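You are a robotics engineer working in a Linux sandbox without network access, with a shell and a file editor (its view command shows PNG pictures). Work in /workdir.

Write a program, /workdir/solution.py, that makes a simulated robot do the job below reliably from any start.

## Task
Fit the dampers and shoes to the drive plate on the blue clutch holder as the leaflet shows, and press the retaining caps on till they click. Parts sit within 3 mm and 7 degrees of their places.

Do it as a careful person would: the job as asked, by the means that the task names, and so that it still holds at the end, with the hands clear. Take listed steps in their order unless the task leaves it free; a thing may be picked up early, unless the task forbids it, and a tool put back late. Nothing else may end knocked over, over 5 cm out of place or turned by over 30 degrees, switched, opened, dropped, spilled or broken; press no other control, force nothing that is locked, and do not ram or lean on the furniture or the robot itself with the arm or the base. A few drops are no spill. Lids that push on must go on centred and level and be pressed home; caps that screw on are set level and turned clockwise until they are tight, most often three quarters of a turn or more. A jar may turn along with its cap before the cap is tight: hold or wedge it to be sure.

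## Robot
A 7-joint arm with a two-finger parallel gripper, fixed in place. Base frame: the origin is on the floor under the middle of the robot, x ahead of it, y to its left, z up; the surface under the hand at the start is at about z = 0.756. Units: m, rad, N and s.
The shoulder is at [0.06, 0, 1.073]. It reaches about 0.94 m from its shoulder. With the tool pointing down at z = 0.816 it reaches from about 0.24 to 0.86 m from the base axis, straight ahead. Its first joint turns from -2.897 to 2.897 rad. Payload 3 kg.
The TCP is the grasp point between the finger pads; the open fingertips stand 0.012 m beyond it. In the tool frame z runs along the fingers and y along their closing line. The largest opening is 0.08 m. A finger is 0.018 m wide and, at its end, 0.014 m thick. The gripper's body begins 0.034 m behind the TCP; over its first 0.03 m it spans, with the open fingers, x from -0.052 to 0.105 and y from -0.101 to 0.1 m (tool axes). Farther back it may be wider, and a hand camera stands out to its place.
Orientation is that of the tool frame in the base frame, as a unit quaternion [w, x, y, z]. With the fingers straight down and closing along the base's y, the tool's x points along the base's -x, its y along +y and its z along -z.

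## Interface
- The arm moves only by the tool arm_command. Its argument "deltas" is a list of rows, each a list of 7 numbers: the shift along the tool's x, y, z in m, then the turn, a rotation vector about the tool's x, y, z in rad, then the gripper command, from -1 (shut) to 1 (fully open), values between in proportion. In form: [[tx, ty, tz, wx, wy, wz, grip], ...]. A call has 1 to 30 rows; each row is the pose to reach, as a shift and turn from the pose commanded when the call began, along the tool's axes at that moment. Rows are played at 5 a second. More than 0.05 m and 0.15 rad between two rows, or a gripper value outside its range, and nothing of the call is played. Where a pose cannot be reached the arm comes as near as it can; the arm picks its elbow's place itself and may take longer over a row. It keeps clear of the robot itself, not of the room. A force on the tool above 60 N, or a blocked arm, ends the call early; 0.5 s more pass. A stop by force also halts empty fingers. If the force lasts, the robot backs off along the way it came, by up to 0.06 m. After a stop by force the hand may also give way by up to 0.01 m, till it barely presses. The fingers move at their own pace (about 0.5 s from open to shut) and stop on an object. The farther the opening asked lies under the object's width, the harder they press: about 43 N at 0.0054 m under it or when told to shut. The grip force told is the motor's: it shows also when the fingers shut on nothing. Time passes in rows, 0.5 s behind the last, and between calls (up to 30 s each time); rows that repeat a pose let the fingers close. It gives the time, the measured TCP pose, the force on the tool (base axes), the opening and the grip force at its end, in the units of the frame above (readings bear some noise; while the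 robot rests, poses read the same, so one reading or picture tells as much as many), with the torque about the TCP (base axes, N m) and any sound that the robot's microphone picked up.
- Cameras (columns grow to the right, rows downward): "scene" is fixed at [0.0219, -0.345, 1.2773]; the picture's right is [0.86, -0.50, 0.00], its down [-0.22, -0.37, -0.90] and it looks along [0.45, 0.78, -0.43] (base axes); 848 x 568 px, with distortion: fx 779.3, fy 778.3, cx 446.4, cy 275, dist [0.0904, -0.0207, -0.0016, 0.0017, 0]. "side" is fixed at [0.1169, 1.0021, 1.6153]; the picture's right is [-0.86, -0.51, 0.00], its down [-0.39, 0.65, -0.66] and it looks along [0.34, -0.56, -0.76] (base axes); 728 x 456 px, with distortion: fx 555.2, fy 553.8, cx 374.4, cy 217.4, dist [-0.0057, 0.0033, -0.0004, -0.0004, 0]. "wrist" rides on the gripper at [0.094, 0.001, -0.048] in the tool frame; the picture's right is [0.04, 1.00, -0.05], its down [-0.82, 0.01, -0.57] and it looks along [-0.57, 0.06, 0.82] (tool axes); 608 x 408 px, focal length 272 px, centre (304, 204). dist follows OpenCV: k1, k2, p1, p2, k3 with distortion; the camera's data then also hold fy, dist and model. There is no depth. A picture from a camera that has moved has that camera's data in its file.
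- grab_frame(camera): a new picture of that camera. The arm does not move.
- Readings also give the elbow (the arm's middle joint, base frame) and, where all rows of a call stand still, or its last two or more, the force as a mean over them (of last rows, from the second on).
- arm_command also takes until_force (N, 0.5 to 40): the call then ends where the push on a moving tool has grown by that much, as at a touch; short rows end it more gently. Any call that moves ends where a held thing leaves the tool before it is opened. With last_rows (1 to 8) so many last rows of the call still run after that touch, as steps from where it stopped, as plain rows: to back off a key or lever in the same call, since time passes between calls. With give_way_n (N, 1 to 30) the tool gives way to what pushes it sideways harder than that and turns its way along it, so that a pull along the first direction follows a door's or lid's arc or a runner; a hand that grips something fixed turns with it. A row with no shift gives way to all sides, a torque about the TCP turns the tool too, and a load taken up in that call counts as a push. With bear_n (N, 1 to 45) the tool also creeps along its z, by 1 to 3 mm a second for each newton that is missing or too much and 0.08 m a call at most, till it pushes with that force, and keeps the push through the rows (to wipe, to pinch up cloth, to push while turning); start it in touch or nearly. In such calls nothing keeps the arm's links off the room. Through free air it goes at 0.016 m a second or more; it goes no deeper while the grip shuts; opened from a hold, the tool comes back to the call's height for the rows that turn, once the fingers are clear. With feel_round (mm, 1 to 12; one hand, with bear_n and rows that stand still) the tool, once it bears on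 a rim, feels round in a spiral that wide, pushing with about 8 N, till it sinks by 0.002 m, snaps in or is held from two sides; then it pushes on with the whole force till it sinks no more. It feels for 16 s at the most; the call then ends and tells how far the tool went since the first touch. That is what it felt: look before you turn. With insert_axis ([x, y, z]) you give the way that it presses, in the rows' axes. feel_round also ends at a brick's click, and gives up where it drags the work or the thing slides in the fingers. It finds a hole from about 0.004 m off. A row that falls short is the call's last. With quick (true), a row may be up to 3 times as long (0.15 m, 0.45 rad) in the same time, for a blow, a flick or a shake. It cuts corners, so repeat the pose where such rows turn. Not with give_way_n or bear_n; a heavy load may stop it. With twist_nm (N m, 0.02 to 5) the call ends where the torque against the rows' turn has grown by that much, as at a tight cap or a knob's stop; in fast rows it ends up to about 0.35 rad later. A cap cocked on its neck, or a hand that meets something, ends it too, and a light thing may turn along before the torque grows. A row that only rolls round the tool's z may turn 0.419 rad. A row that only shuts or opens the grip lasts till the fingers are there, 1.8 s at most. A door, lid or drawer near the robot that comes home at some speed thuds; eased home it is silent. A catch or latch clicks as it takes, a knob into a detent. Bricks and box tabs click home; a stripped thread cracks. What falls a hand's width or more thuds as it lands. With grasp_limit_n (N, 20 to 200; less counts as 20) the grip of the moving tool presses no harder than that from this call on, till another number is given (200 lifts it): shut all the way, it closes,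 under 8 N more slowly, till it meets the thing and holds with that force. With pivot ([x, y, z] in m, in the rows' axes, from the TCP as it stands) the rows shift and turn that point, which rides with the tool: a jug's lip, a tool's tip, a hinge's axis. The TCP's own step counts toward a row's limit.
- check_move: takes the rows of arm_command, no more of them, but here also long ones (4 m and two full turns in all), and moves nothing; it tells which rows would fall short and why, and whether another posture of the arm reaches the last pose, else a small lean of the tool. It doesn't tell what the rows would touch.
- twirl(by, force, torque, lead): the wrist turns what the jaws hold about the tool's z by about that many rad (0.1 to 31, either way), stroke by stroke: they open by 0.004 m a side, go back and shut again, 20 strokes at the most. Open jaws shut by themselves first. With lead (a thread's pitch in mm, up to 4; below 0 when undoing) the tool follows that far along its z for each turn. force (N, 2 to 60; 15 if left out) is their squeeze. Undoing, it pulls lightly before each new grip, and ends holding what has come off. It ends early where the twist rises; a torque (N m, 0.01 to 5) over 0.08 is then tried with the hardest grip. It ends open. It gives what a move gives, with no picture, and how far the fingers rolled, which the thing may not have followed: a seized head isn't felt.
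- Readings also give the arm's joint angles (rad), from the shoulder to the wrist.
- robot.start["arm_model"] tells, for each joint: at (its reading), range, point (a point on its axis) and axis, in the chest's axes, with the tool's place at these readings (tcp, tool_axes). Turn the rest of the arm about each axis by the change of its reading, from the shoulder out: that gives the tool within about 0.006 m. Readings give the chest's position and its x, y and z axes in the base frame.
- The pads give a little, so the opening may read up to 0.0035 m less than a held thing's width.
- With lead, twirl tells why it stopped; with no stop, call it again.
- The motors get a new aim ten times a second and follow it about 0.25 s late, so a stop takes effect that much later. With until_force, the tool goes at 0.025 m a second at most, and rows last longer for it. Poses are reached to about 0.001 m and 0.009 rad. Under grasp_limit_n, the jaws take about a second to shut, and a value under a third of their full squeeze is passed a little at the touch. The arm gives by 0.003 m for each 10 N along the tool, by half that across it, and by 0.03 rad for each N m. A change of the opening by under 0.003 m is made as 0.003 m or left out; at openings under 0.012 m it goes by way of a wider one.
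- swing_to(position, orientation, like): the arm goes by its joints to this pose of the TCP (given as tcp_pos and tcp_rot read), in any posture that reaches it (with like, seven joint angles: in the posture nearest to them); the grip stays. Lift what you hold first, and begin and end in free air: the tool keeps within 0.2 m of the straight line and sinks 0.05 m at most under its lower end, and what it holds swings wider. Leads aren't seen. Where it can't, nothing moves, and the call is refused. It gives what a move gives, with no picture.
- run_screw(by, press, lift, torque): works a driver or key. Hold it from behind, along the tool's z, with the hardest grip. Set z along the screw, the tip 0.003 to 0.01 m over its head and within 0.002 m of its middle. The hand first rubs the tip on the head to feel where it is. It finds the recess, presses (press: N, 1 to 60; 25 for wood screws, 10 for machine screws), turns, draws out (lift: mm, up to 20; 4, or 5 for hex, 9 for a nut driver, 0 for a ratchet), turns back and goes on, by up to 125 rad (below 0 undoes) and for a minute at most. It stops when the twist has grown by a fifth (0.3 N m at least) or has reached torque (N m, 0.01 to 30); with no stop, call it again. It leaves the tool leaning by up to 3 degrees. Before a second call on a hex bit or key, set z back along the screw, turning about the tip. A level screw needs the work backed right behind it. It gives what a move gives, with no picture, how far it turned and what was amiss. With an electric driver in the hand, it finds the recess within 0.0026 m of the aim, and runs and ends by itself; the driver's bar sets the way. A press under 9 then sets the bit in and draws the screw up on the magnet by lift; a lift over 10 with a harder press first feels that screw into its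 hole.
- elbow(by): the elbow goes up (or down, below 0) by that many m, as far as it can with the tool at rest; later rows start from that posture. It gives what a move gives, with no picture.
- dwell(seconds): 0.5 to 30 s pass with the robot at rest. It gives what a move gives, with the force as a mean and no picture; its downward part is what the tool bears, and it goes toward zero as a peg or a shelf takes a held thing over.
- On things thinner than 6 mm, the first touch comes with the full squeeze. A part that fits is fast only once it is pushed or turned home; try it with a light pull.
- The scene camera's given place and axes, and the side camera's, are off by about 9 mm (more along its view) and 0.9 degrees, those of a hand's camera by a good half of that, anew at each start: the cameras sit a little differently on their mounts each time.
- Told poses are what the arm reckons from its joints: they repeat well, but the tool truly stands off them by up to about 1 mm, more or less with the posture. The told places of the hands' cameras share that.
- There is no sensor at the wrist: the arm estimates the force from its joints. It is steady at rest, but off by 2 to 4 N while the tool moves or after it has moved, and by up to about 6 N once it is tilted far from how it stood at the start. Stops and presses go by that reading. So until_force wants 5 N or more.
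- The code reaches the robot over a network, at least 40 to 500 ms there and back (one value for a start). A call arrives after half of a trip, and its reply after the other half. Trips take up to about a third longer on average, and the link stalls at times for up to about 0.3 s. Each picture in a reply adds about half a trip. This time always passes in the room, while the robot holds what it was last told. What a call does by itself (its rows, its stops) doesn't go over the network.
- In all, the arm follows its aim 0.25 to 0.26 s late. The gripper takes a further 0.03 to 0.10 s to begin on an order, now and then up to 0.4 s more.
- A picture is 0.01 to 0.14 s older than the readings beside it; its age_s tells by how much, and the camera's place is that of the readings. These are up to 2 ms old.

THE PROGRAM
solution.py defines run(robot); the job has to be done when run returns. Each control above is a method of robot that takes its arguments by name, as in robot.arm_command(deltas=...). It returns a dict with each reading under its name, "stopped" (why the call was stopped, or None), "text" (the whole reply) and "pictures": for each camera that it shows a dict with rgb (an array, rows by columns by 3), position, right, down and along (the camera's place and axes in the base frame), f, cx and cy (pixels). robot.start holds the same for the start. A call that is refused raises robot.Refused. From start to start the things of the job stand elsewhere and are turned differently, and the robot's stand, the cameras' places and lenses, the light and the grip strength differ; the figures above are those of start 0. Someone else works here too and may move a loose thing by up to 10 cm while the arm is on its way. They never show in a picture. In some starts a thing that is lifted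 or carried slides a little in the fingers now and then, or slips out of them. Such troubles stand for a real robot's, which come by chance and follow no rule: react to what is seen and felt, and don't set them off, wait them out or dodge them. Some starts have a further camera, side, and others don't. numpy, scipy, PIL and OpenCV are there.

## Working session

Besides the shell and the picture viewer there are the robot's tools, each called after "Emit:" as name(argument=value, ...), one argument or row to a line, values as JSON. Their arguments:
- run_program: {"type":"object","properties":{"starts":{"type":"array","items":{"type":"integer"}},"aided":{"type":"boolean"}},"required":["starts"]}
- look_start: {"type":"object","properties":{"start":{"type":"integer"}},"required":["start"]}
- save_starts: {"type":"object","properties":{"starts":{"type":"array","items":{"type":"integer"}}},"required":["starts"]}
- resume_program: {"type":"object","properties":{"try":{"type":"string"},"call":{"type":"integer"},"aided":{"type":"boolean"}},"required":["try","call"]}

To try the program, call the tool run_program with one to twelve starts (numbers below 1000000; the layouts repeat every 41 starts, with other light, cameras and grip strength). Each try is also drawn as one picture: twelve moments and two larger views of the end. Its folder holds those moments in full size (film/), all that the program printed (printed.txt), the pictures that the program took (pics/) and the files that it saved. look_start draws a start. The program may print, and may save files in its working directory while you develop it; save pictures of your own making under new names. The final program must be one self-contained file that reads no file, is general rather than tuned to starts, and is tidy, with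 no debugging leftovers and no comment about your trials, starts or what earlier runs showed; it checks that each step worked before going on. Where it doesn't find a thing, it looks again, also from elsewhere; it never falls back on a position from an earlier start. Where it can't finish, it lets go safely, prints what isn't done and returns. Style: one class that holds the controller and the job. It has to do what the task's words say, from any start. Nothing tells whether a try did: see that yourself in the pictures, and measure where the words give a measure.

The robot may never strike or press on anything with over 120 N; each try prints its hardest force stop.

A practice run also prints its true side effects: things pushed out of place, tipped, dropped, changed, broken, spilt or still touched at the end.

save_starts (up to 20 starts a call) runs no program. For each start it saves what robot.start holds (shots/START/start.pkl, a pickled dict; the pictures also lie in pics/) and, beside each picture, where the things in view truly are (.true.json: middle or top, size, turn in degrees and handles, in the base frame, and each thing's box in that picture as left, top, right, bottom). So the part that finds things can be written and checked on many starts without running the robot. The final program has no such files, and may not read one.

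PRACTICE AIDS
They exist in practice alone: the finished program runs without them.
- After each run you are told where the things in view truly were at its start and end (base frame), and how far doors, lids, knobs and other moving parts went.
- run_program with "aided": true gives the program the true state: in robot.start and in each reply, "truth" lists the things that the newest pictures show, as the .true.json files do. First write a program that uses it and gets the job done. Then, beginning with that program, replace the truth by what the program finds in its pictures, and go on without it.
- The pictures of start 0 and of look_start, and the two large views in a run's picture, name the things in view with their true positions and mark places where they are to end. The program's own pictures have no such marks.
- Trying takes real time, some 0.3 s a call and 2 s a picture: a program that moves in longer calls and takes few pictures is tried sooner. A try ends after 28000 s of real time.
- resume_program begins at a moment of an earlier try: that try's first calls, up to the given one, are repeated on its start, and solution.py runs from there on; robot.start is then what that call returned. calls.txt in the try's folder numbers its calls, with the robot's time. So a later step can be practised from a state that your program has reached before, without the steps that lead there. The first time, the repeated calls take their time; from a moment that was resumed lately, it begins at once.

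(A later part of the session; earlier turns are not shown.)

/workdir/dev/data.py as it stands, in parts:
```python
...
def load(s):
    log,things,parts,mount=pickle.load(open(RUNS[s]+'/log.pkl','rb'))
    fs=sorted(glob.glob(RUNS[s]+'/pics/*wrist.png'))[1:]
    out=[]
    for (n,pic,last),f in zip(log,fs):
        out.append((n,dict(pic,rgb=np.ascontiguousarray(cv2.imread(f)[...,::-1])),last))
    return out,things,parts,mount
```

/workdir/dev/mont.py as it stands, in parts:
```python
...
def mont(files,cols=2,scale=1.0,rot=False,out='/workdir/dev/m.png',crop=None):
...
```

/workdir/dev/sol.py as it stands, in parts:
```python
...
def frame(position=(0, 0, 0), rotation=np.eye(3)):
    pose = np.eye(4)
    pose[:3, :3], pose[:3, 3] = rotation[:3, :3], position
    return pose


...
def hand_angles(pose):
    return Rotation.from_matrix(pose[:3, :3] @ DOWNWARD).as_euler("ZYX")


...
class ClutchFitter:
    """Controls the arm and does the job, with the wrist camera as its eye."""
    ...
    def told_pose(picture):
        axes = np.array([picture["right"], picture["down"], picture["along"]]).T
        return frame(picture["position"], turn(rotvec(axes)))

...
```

View /workdir/runs/015_start4/tiles.png

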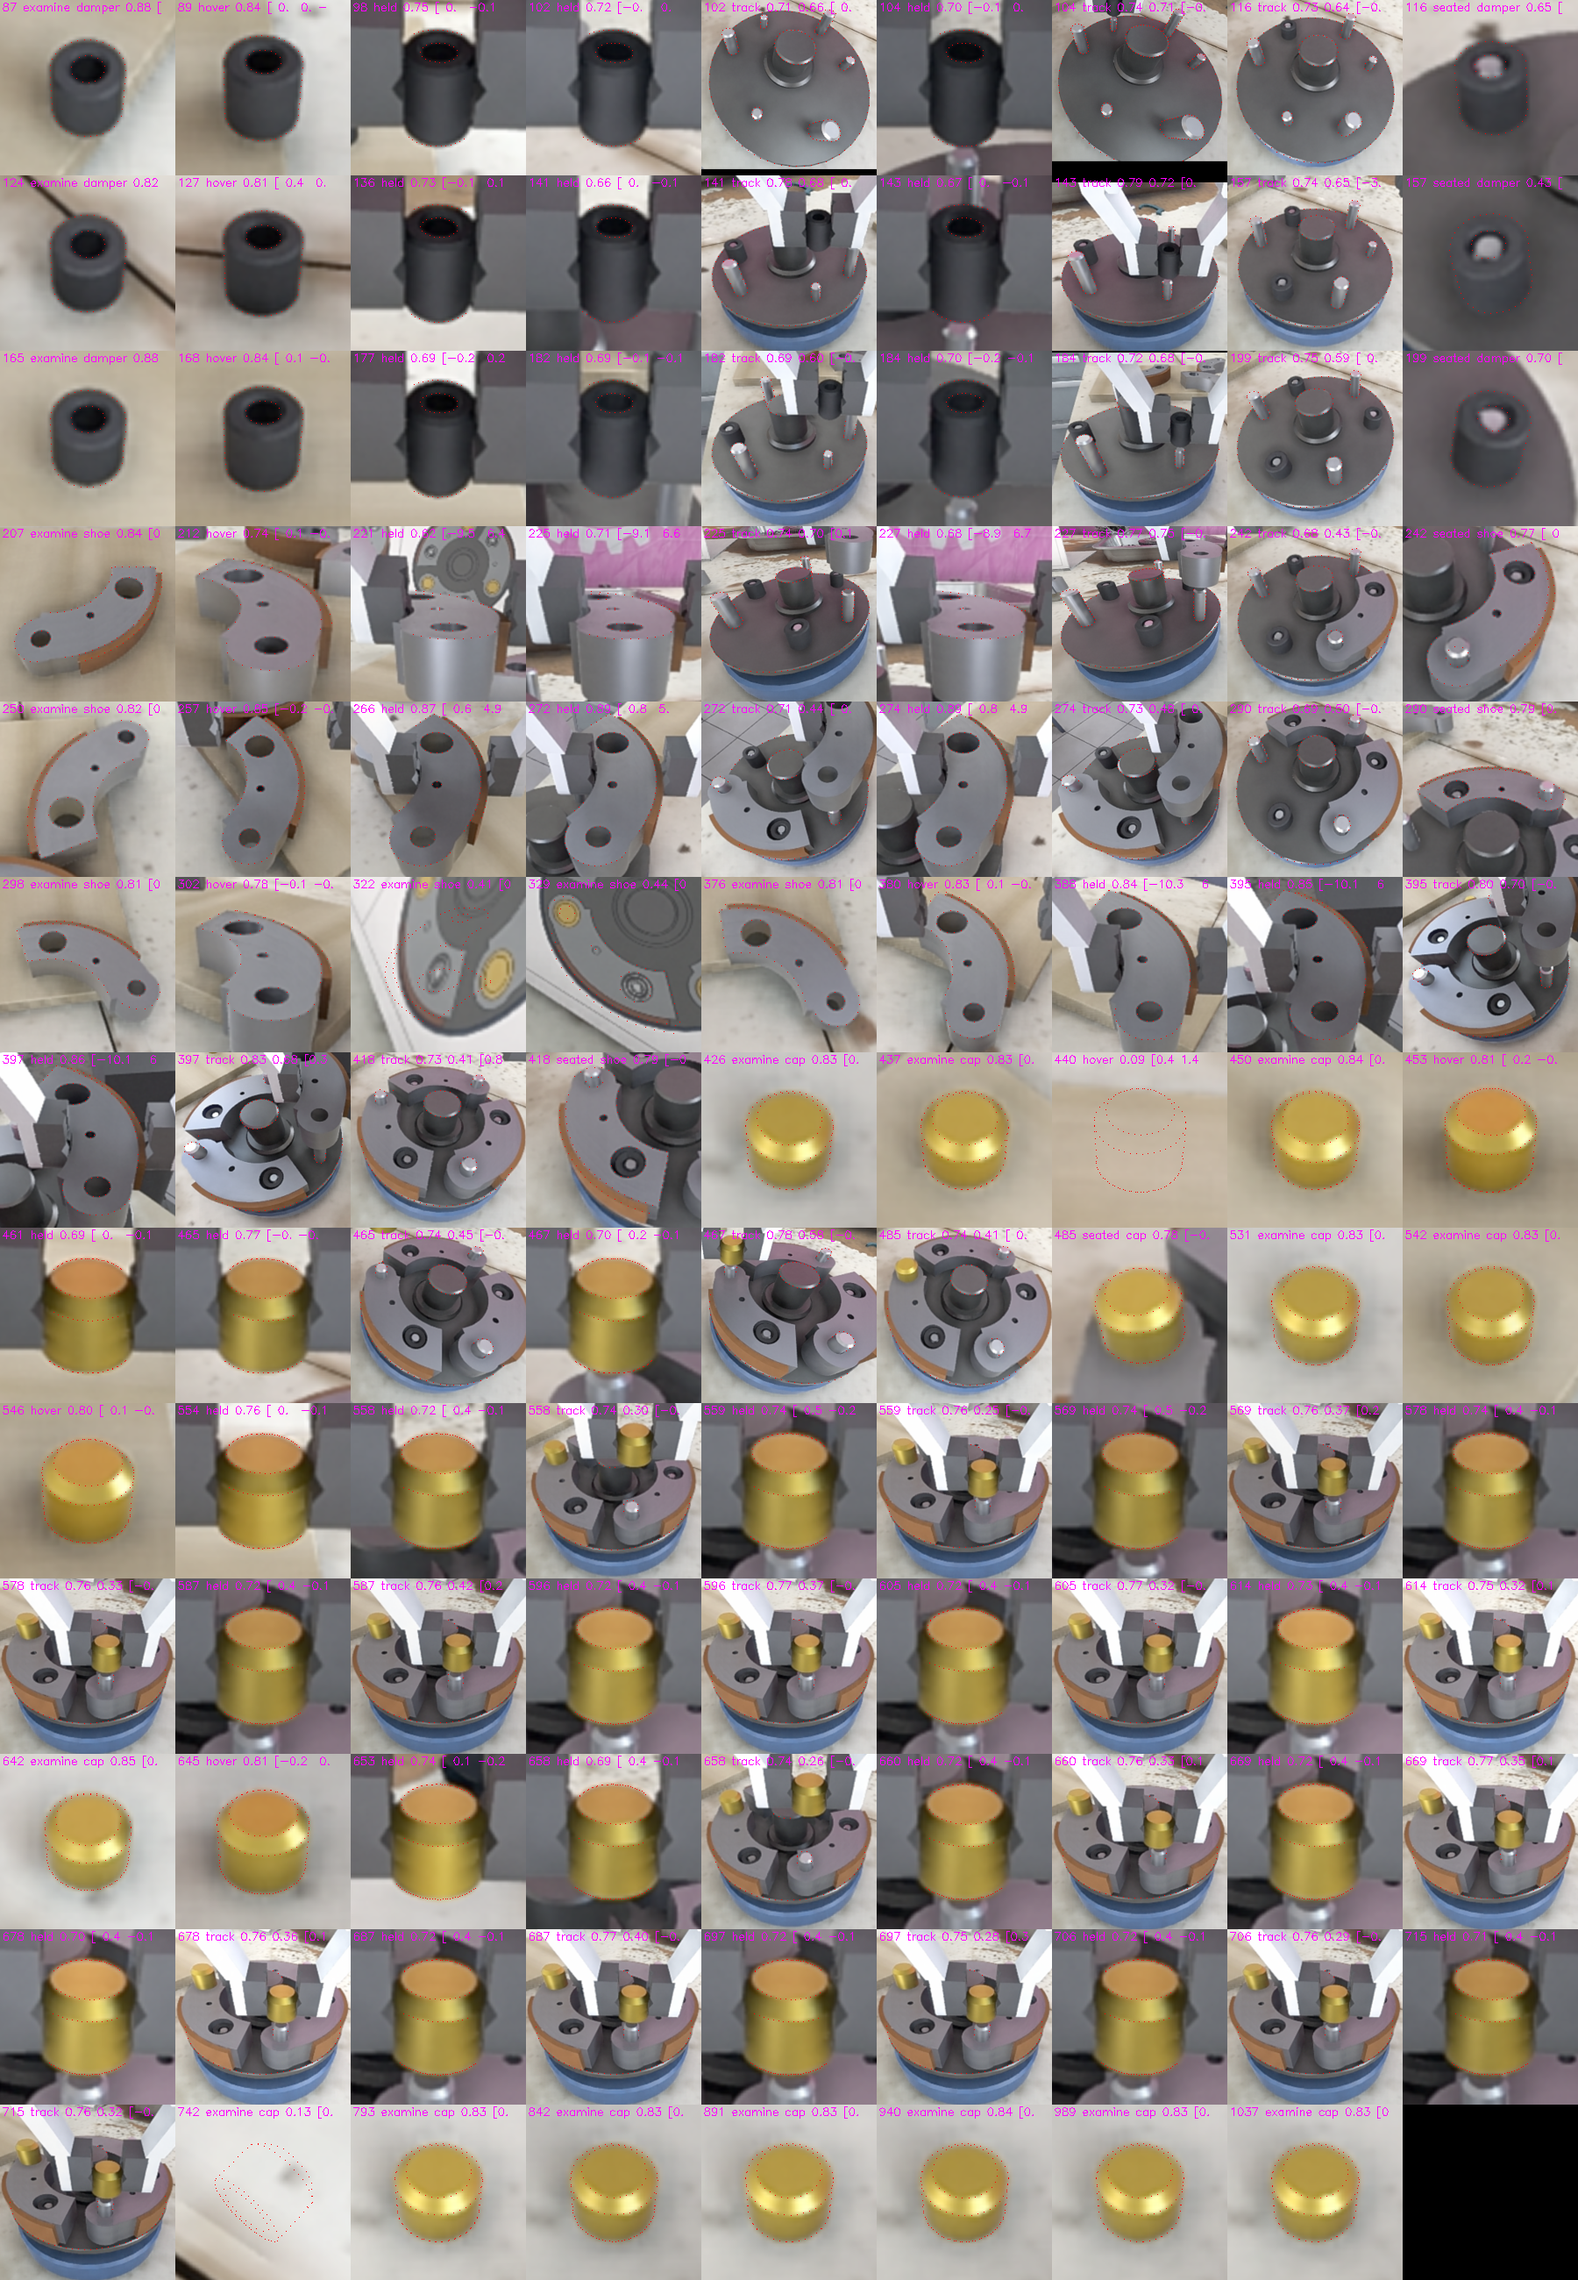

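```bash
cd /workdir && head -5 runs/015_start4/calls.txt | cut -c1-300; awk '$0 ~ / 7(2[0-9]|3[0-9]|4[0-2])\.[0-9]/' runs/015_start4/calls.txt | cut -c1-260; ls runs/015_start4/film; ls runs/015_start4/pics | head -5;  ls runs/015_start4/pics | wc -l; grep -E "^(5[45][0-9]|6[45][0-9]|30[0-9]|31[0-9]) " runs/015_start4/notes.txt
```

```text
1 0.1 s grab_frame
2 4.0 s arm_command
3 4.1 s grab_frame
4 6.7 s arm_command
5 6.8 s grab_frame
513 720.5 s arm_command
514 721.6 s arm_command
515 722.8 s arm_command
516 724.2 s arm_command
517 725.9 s arm_command
518 726.1 s check_move
519 729.8 s arm_command
520 732.8 s arm_command
521 734.1 s arm_command
522 735.9 s arm_command
523 736.1 s check_move
524 738.5 s arm_command
525 738.6 s grab_frame
526 738.9 s check_move
527 742.5 s arm_command
528 742.6 s grab_frame
00_0s.png
01_36s.png
02_87s.png
03_128s.png
04_182s.png
05_256s.png
06_322s.png
07_446s.png
08_616s.png
09_760s.png
10_891s.png
11_1041s.png
000_scene.json
000_scene.png
000_side.json
000_side.png
000_wrist.json
408
302 hover 0.78 [-0.1 -0.  -0. ]
307 grip 28.30 28.66 [0.1 0.5 0.6]
310 SETBACK the arm fell short (stopped in row 5: the held thing left the tool; the commanded pose is now the measured one)
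542 examine cap 0.83 [0.393 0.262 0.77 ] 0.00
542 grasp 0.00 0.00 [-0.7  0.   0. ] True
546 hover 0.80 [ 0.1 -0.3 -0. ]
551 grip 14.60 15.83 [0.1 0.  0.2]
554 held 0.76 [ 0.  -0.1  8.6] [0.1 0.  8.9] [-0.  0. -0.]
558 held 0.72 [ 0.4 -0.1  8.6] [ 0.  -0.1  8.6] [ 0.  0. -0.]
558 track 0.74 0.30 [-0.3  1.1 -0. ]
559 held 0.74 [ 0.5 -0.2  8.4] [ 0.4 -0.1  8.6] [ 0. -0. -0.]
559 track 0.76 0.25 [-0.1  0.2  0. ]
642 examine cap 0.85 [0.516 0.337 0.76 ] 0.00
642 grasp 0.00 0.00 [1.1 0.  0. ] True
645 hover 0.81 [-0.2  0.  -0. ]
650 grip 14.60 15.83 [-0.   0.2 -0.2]
653 held 0.74 [ 0.1 -0.2  8.3] [ 0.1 -0.2  8.5] [-0.  0. -0.]
658 held 0.69 [ 0.4 -0.1  8.6] [ 0.1 -0.2  8.3] [-0.  0. -0.]
658 track 0.74 0.26 [-0.2 -0.1 -0. ]
```

View /workdir/runs/015_start4/film.png

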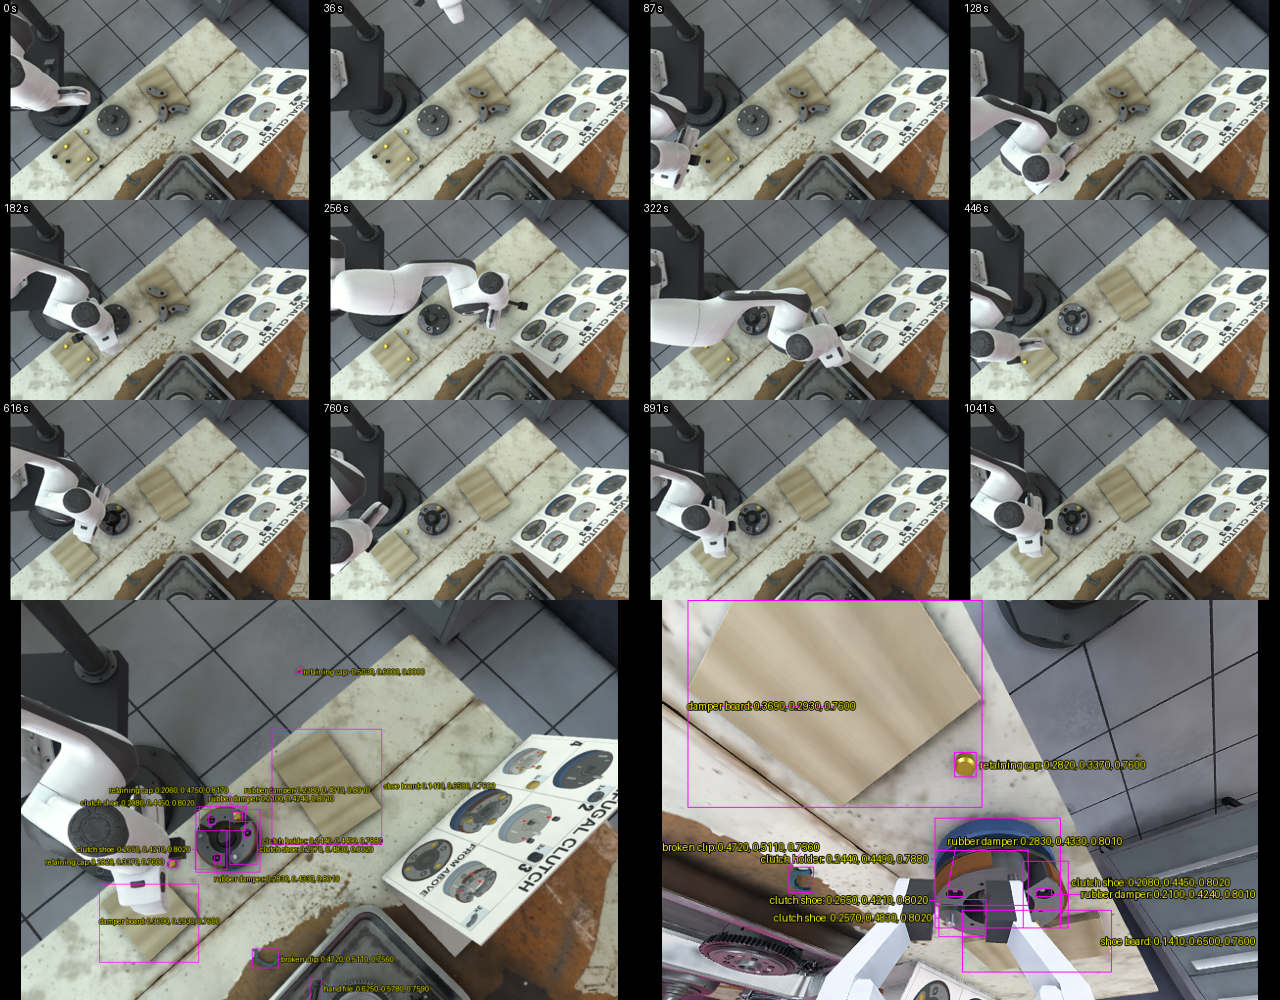

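View /workdir/runs/015_start4/plan.png

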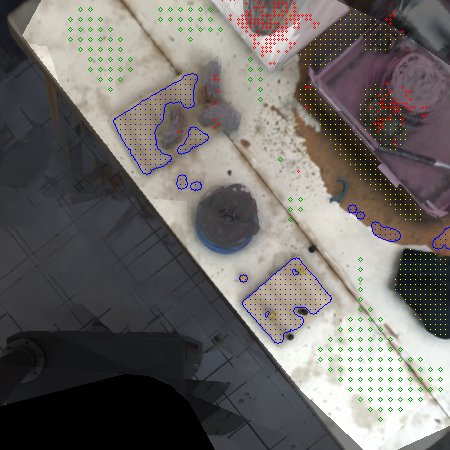

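```bash
cd /workdir && cat > solution.py <<'EOF'
import numpy as np
def show(r):
    print(r['time_s'], r.get('tcp_pos'), r.get('opening'), r.get('contact_force'), r['stopped'], [l for l in r['text'].splitlines() if 'heard' in l], [(t) for t in r.get('truth',[]) if 'cap' in str(t)][:3])
def run(robot):
    show(robot.start)
    r=robot.grab_frame(camera='wrist'); print([t for t in r['truth'] if 'cap' in str(t)])
    r=robot.grab_frame(camera='scene'); print([t for t in r['truth'] if 'cap' in str(t)])
EOF
```

```text
(no output)
```

Emit:
resume_program(
  try="015_start4",
  call=519,
  aided=true,
)

```text
start 4: the program ran to its end; ended at 730 s after 2 calls; force stops 0; side effects: cl cap2 is still touched; picture: runs/016_start4/film.png
truly, at the start (base frame, m): clutch holder middle [0.246, 0.446, 0.788], turned 179.0 degrees; rubber damper middle [0.418, 0.395, 0.761], turned 85.0 degrees; clutch shoe middle [0.219, 0.708, 0.773], turned 133.0 degrees; rubber damper middle [0.37, 0.222, 0.771], turned -101.0 degrees; clutch shoe middle [0.14, 0.626, 0.773], turned -62.0 degrees; rubber damper middle [0.391, 0.272, 0.771], turned 179.0 degrees; clutch shoe middle [0.231, 0.64, 0.773], turned 41.0 degrees; retaining cap middle [0.282, 0.337, 0.76], turned 11.0 degrees; retaining cap middle [0.335, 0.264, 0.77], turned -72.0 degrees; retaining cap middle [0.389, 0.35, 0.77], turned 40.0 degrees; damper board middle [0.369, 0.293, 0.76], turned -49.0 degrees; broken clip middle [0.472, 0.511, 0.756], turned -11.0 degrees; shoe board middle [0.141, 0.65, 0.76], turned -59.0 degrees
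truly, at the end (base frame, m): clutch holder middle [0.244, 0.449, 0.788], turned 175.0 degrees; rubber damper middle [0.21, 0.424, 0.801], turned 48.0 degrees; clutch shoe middle [0.257, 0.483, 0.802], turned 24.0 degrees; rubber damper middle [0.238, 0.491, 0.801], turned -68.0 degrees; clutch shoe middle [0.265, 0.421, 0.802], turned -95.0 degrees; rubber damper middle [0.283, 0.433, 0.801], turned -102.0 degrees; clutch shoe middle [0.208, 0.445, 0.802], turned 144.0 degrees; retaining cap middle [0.282, 0.337, 0.76], turned 11.0 degrees; retaining cap middle [0.206, 0.475, 0.817], turned -47.0 degrees; retaining cap middle [0.517, 0.335, 0.795], turned 60.0 degrees; damper board middle [0.369, 0.293, 0.76], turned -49.0 degrees; broken clip middle [0.472, 0.511, 0.756], turned -11.0 degrees; rag middle [0.7, 0.31, 0.773], its own corners [[0.689, 0.316, 0.764], [0.73, 0.314, 0.755], [0.817, 0.42, 0.756], [0.6, 0.334, 0.76]], 45% lying open; hand file middle [0.625, 0.578, 0.759], turned -17.0 degrees; steel tray middle [0.61, 0.658, 0.776], turned -48.0 degrees; snap ring middle [0.589, 0.683, 0.794], turned -4.0 degrees
729.8 [0.517, 0.3348, 0.8043] 0.0141 [0.4, 0.8, 1.3] None [] [{'name': 'retaining cap', 'centre': [0.282, 0.337, 0.76], 'size': [0.016, 0.016, 0.012], 'yaw': 11.0, 'tilt': 0, 'foot_top_z': [0.754, 0.766]}, {'name': 'retaining cap', 'centre': [0.206, 0.475, 0.817], 'size': [0.016, 0.016, 0.012], 'yaw': -47.0, 'tilt': 0, 'foot_top_z': [0.811, 0.822]}, {'name': 'retaining cap', 'centre': [0.517, 0.335, 0.795], 'size': [0.016, 0.016, 0.012], 'yaw': 60.0, 'tilt': 0, 'foot_top_z': [0.789, 0.801]}]
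[{'name': 'retaining cap', 'centre': [0.282, 0.337, 0.76], 'size': [0.016, 0.016, 0.012], 'yaw': 11.0, 'tilt': 0, 'foot_top_z': [0.754, 0.766]}, {'name': 'retaining cap', 'centre': [0.206, 0.475, 0.817], 'size': [0.016, 0.016, 0.012], 'yaw': -47.0, 'tilt': 0, 'foot_top_z': [0.811, 0.822]}, {'name': 'retaining cap', 'centre': [0.517, 0.335, 0.795], 'size': [0.016, 0.016, 0.012], 'yaw': 60.0, 'tilt': 0, 'foot_top_z': [0.789, 0.801]}]
[{'name': 'retaining cap', 'centre': [0.282, 0.337, 0.76], 'size': [0.016, 0.016, 0.012], 'yaw': 11.0, 'tilt': 0, 'foot_top_z': [0.754, 0.766]}, {'name': 'retaining cap', 'centre': [0.206, 0.475, 0.817], 'size': [0.016, 0.016, 0.012], 'yaw': -47.0, 'tilt': 0, 'foot_top_z': [0.811, 0.822]}, {'name': 'retaining cap', 'centre': [0.517, 0.335, 0.795], 'size': [0.016, 0.016, 0.012], 'yaw': 60.0, 'tilt': 0, 'foot_top_z': [0.79, 0.801]}]
```

```bash
cd /workdir && cat > solution.py <<'EOF'
import numpy as np
def run(robot):
    def show(r):
        print(r['time_s'], r.get('tcp_pos'), r.get('opening'), r.get('contact_force'), r['stopped'], [l for l in r['text'].splitlines() if 'heard' in l])
        q=robot.grab_frame(camera='wrist'); print('   ',[(t['centre'],t.get('tilt')) for t in q['truth'] if 'cap' in t['name']])
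        return r
    r=show(robot.arm_command(deltas=[[0,0,0.035*k/12,0,0,0,-1] for k in range(1,13)],until_force=6))
    g=(r['opening']+0.007)/0.04-1
    show(robot.arm_command(deltas=[[0,0,0,0,0,0,g]]*3,grasp_limit_n=200))
    show(robot.arm_command(deltas=[[0,0,-0.02*k/6,0,0,0,g] for k in range(1,7)]))
    show(robot.dwell(seconds=1))
EOF
```

```text
(no output)
```

Emit:
resume_program(
  try="015_start4",
  call=519,
  aided=true,
)

```text
start 4: the program ran to its end; ended at 739 s after 8 calls; force stops 0; side effects: the hand isn't clear of cl cap2; picture: runs/017_start4/film.png
truly, at the start (base frame, m): clutch holder middle [0.246, 0.446, 0.788], turned 179.0 degrees; rubber damper middle [0.418, 0.395, 0.761], turned 85.0 degrees; clutch shoe middle [0.219, 0.708, 0.773], turned 133.0 degrees; rubber damper middle [0.37, 0.222, 0.771], turned -101.0 degrees; clutch shoe middle [0.14, 0.626, 0.773], turned -62.0 degrees; rubber damper middle [0.391, 0.272, 0.771], turned 179.0 degrees; clutch shoe middle [0.231, 0.64, 0.773], turned 41.0 degrees; retaining cap middle [0.282, 0.337, 0.76], turned 11.0 degrees; retaining cap middle [0.335, 0.264, 0.77], turned -72.0 degrees; retaining cap middle [0.389, 0.35, 0.77], turned 40.0 degrees; damper board middle [0.369, 0.293, 0.76], turned -49.0 degrees; broken clip middle [0.472, 0.511, 0.756], turned -11.0 degrees; shoe board middle [0.141, 0.65, 0.76], turned -59.0 degrees
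truly, at the end (base frame, m): clutch holder middle [0.244, 0.449, 0.788], turned 175.0 degrees; rubber damper middle [0.21, 0.424, 0.801], turned 48.0 degrees; clutch shoe middle [0.257, 0.483, 0.802], turned 24.0 degrees; rubber damper middle [0.238, 0.491, 0.801], turned -68.0 degrees; clutch shoe middle [0.265, 0.421, 0.802], turned -95.0 degrees; rubber damper middle [0.283, 0.433, 0.801], turned -102.0 degrees; clutch shoe middle [0.208, 0.445, 0.802], turned 144.0 degrees; retaining cap middle [0.282, 0.337, 0.76], turned 11.0 degrees; retaining cap middle [0.206, 0.475, 0.817], turned -47.0 degrees; retaining cap middle [0.516, 0.335, 0.76], turned 60.0 degrees; damper board middle [0.369, 0.293, 0.76], turned -49.0 degrees; broken clip middle [0.472, 0.511, 0.756], turned -11.0 degrees; rag middle [0.7, 0.31, 0.773], its own corners [[0.689, 0.316, 0.764], [0.73, 0.314, 0.755], [0.817, 0.42, 0.756], [0.6, 0.334, 0.76]], 45% lying open; hand file middle [0.625, 0.578, 0.759], turned -17.0 degrees; steel tray middle [0.61, 0.658, 0.776], turned -48.0 degrees; snap ring middle [0.589, 0.683, 0.794], turned -4.0 degrees
733.0 [0.5167, 0.3345, 0.7694] 0.0141 [0.1, 0.1, 0.3] None []
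    [([0.282, 0.337, 0.76], 0), ([0.206, 0.475, 0.817], 0), ([0.517, 0.335, 0.76], 0)]
734.6 [0.5168, 0.3343, 0.7694] 0.0211 [0.2, 0.3, 0.5] None []
    [([0.282, 0.337, 0.76], 0), ([0.206, 0.475, 0.817], 0), ([0.516, 0.335, 0.76], 0)]
736.6 [0.517, 0.3345, 0.7894] 0.0211 [-0.6, -0.6, -0.9] None []
    [([0.282, 0.337, 0.76], 0), ([0.206, 0.475, 0.817], 0), ([0.516, 0.335, 0.76], 0)]
738.5 [0.517, 0.3345, 0.7892] 0.0211 [-0.5, -0.7, -0.8] None []
    [([0.282, 0.337, 0.76], 0), ([0.206, 0.475, 0.817], 0), ([0.516, 0.335, 0.76], 0)]
```

```bash
cd /workdir; n=$(head -525 runs/015_start4/calls.txt | grep -c grab_frame); echo $n; cat dev/mont.py; cd dev; python - <<EOF
import cv2,json
from mont import mont
ims=[cv2.imread('/workdir/runs/015_start4/pics/%03d_wrist.png'%k) for k in range($n,$n+6)]
for k in range($n,$n+2): print(json.load(open('/workdir/runs/015_start4/pics/%03d_wrist.json'%k)))
mont(ims,3,1,True,'/workdir/dev/m.png')
EOF
```

```text
128
import sys,cv2,numpy as np
def mont(files,cols=2,scale=1.0,rot=False,out='/workdir/dev/m.png',crop=None):
    ims=[]
    for f in files:
        im=cv2.imread(f) if isinstance(f,str) else f
        if crop: im=im[crop[1]:crop[3],crop[0]:crop[2]]
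        if rot: im=cv2.rotate(im,cv2.ROTATE_180)
        im=cv2.resize(im,None,fx=scale,fy=scale,interpolation=cv2.INTER_CUBIC if scale>1 else cv2.INTER_AREA)
        if isinstance(f,str): cv2.putText(im,'/'.join(f.split('/')[-3::2]),(3,14),0,0.45,(255,0,255),1)
        ims.append(im)
    h=max(i.shape[0] for i in ims); w=max(i.shape[1] for i in ims)
    ims=[np.pad(i,((0,h-i.shape[0]),(0,w-i.shape[1]),(0,0))) for i in ims]
    while len(ims)%cols: ims.append(np.zeros_like(ims[0]))
    cv2.imwrite(out,np.vstack([np.hstack(ims[i:i+cols]) for i in range(0,len(ims),cols)]))
if __name__=='__main__':
    mont(sys.argv[4:],int(sys.argv[1]),float(sys.argv[2]),sys.argv[3]=='1')
{'position': [0.201, 0.3543, 0.9084], 'right': [-0.9265, 0.3753, -0.0269], 'down': [0.2797, 0.7348, 0.6179], 'along': [0.2517, 0.5649, -0.7858], 'f': 218.5, 'cx': 304.0, 'cy': 204.0, 'age_s': 0.026}[ WARN:0@0.016] global loadsave.cpp:275 findDecoder imread_('/workdir/runs/015_start4/pics/129_wrist.png'): can't open/read file: check file path/integrity
[ WARN:0@0.016] global loadsave.cpp:275 findDecoder imread_('/workdir/runs/015_start4/pics/130_wrist.png'): can't open/read file: check file path/integrity
[ WARN:0@0.016] global loadsave.cpp:275 findDecoder imread_('/workdir/runs/015_start4/pics/131_wrist.png'): can't open/read file: check file path/integrity
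[ WARN:0@0.022] global loadsave.cpp:275 findDecoder imread_('/workdir/runs/015_start4/pics/133_wrist.png'): can't open/read file: check file path/integrity
Traceback (most recent call last):
  File "<stdin>", line 4, in <module>
FileNotFoundError: [Errno 2] No such file or directory: '/workdir/runs/015_start4/pics/129_wrist.json'
```

View /workdir/dev/m.png

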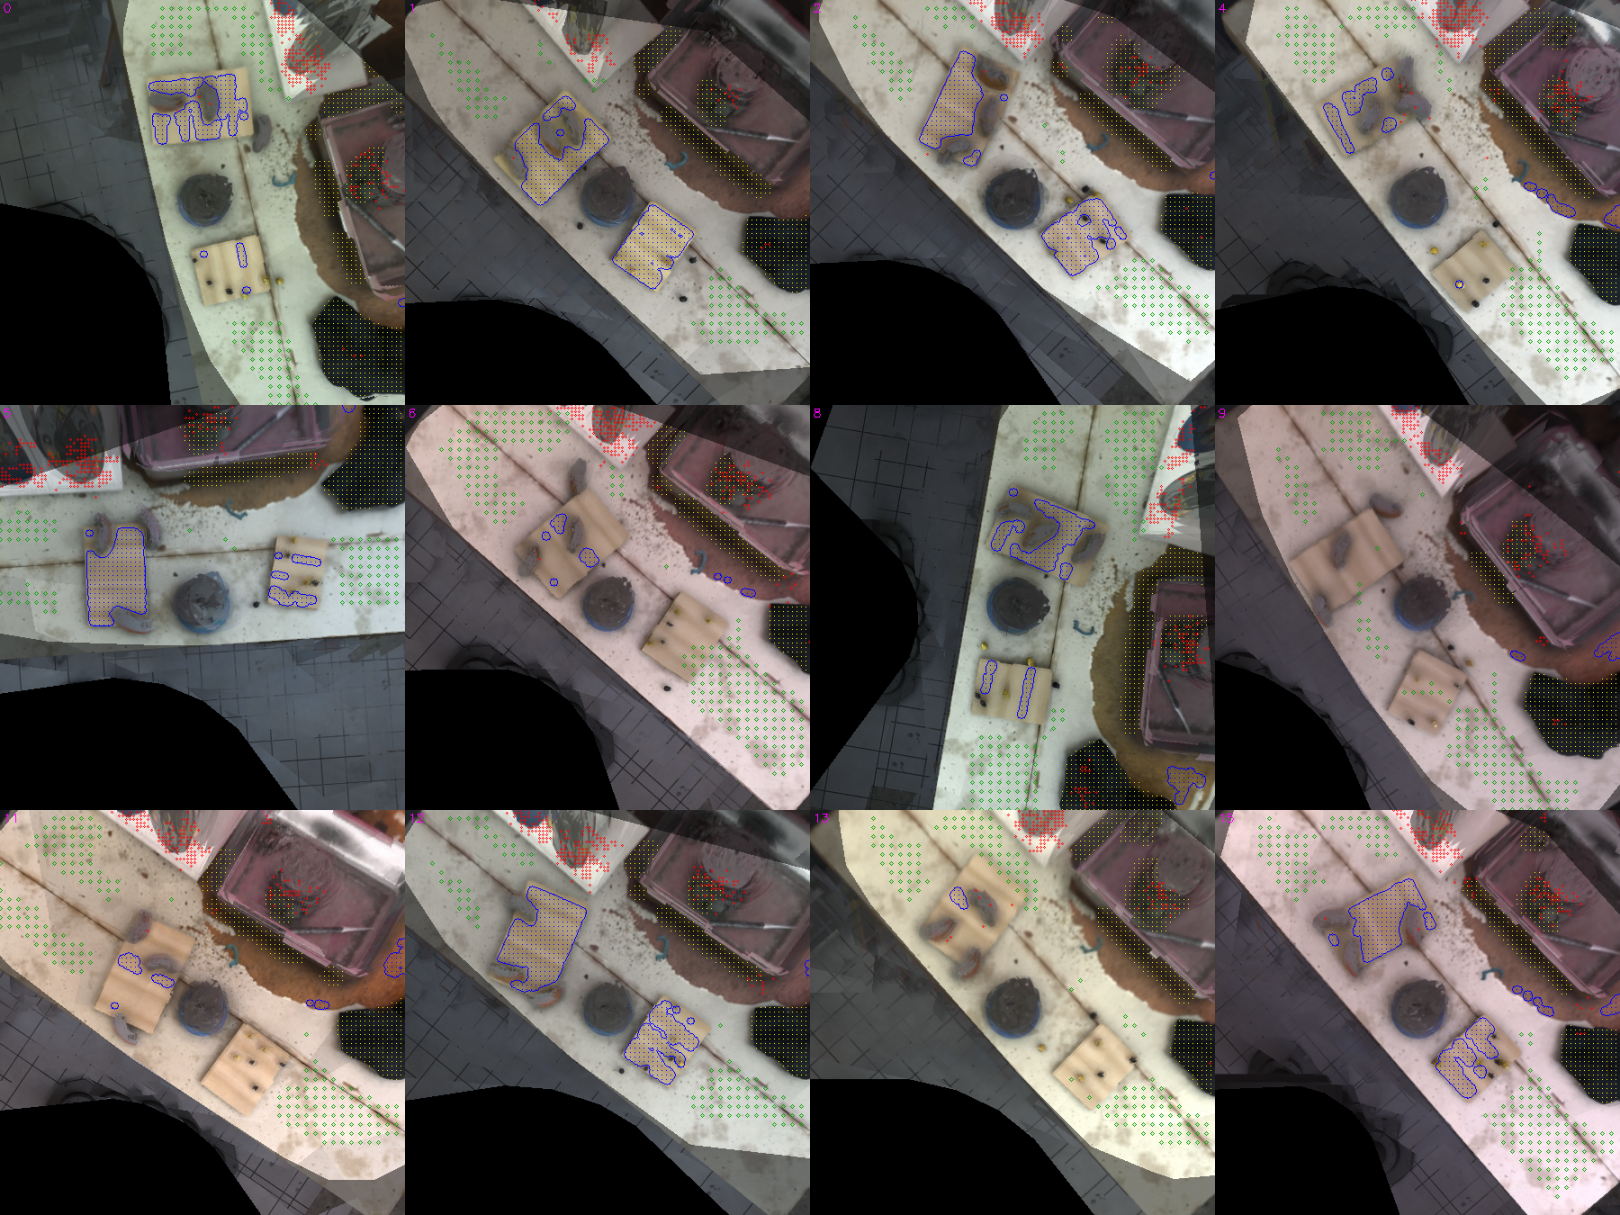

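```bash
cd /workdir && ls runs/015_start4/pics | grep png | tr '\n' ' ' | sed 's/_wrist.png//g' | cut -c1-900; cd dev; python - <<EOF
import cv2,json
from mont import mont
ks=[511,525,528]
import os
ks=[k for k in range(505,530) if os.path.exists('/workdir/runs/015_start4/pics/%03d_wrist.png'%k)][-3:]
ims=['/workdir/runs/015_start4/pics/%03d_wrist.png'%k for k in ks]
for k in ks: print(k,json.load(open('/workdir/runs/015_start4/pics/%03d_wrist.json'%k)))
mont(ims,3,1,True,'/workdir/dev/m.png')
EOF
```

```text
000_scene.png 000_side.png 000 001 003 006 008 011 013 015 018 020 023 025 028 030 033 038 041 045 048 052 055 061 065 068 076 079 082 093 097 100 104 111 114 117 128 132 135 138 145 149 151 163 167 170 173 180 183 186 197 200 203 208 214 218 220 231 234 237 240 250 254 257 260 263 266 268 270 272 274 276 278 281 283 286 289 293 299 303 305 317 321 324 328 331 334 339 342 345 351 354 356 373 375 377 380 382 384 386 388 390 392 394 399 402 406 409 412 419 422 424 432 440 449 457 465 473 490 493 496 503 506 508 516 524 533 541 549 557 574 577 580 582 584 587 589 591 593 595 597 599 603 606 610 612 614 616 618 620 622 624 626 628 632 635 639 641 643 645 647 649 651 653 655 657 661 665 668 670 672 674 676 678 680 682 684 686 690 694 697 699 701 703 705 707 709 711 713 715 719 722 726 728 730 732 734 736 738 740 742 744 748 751 
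508 {'position': [0.2094, 0.3258, 0.881], 'right': [-0.9373, 0.3472, -0.0302], 'down': [0.2683, 0.7742, 0.5733], 'along': [0.2224, 0.5293, -0.8188], 'f': 218.5, 'cx': 304.0, 'cy': 204.0, 'age_s': 0.041}
516 {'position': [0.2118, 0.3259, 0.8807], 'right': [-0.9432, 0.3309, -0.0301], 'down': [0.2548, 0.7786, 0.5734], 'along': [0.2132, 0.5331, -0.8188], 'f': 218.5, 'cx': 304.0, 'cy': 204.0, 'age_s': 0.033}
524 {'position': [0.2118, 0.3263, 0.8812], 'right': [-0.9432, 0.3309, -0.0301], 'down': [0.2548, 0.7786, 0.5734], 'along': [0.2132, 0.5331, -0.8188], 'f': 218.5, 'cx': 304.0, 'cy': 204.0, 'age_s': 0.044}
```

View /workdir/dev/m.png

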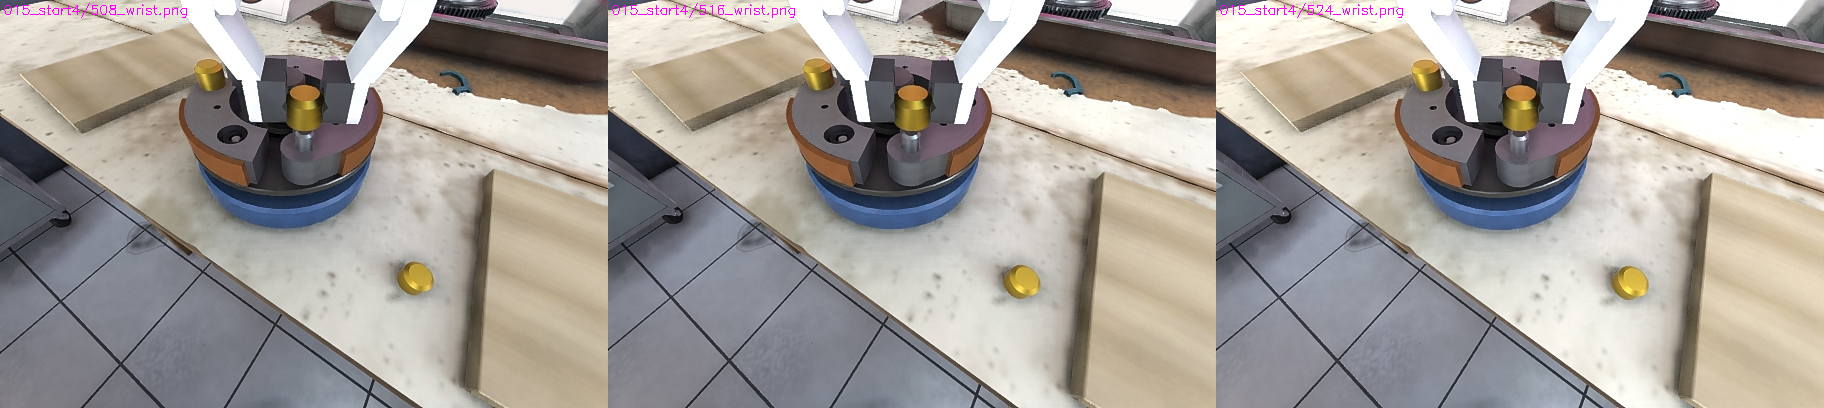

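```bash
cd /workdir/dev; python - <<EOF
import cv2,json,numpy as np
from mont import mont
from sol import *
ks=[490,493,574,577,580,582]
ims=['/workdir/runs/015_start4/pics/%03d_wrist.png'%k for k in ks]
J=lambda k: json.load(open('/workdir/runs/015_start4/pics/%03d_wrist.json'%k))
import pickle
st=pickle.load(open('/workdir/shots/4/start.pkl','rb'))
w,x,y,z=st['tcp_rot']; P=frame(st['tcp_pos'],Rotation.from_quat([x,y,z,w]).as_matrix())
mount=inv(P)@ClutchFitter.told_pose(J(1)); print(mount)
for k in [508,516,524]+ks:
    T=ClutchFitter.told_pose(J(k))@inv(mount); print(k,T[:3,3].round(4),np.degrees(hand_angles(T)).round(1))
mont(ims,3,1,True,'/workdir/dev/m.png')
EOF
```

```text
[[-0.00327812 -0.81714617 -0.57642119  0.08489743]
 [ 0.99948748  0.01567829 -0.02790996  0.0013698 ]
 [ 0.03184381 -0.57621725  0.81667597 -0.0421    ]
 [ 0.          0.          0.          1.        ]]
508 [0.2398 0.4049 0.8386] [69.9  0.2  0.1]
516 [0.2408 0.4055 0.8383] [70.9  0.2  0.1]
524 [0.2408 0.4059 0.8388] [70.9  0.2  0.1]
490 [0.527  0.3306 0.8259] [-0.9 -0.  -0.2]
493 [0.5209 0.3432 0.8264] [73.3  0.2 -0. ]
574 [0.5282 0.33   0.8259] [-1.  -0.1 -0.1]
577 [0.5223 0.3426 0.8261] [73.4  0.1  0.2]
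580 [-0.0429  0.372   1.0545] [105.4  17.1  -0. ]
582 [0.0832 0.3851 1.0547] [86.8 17.2 -0.1]
```

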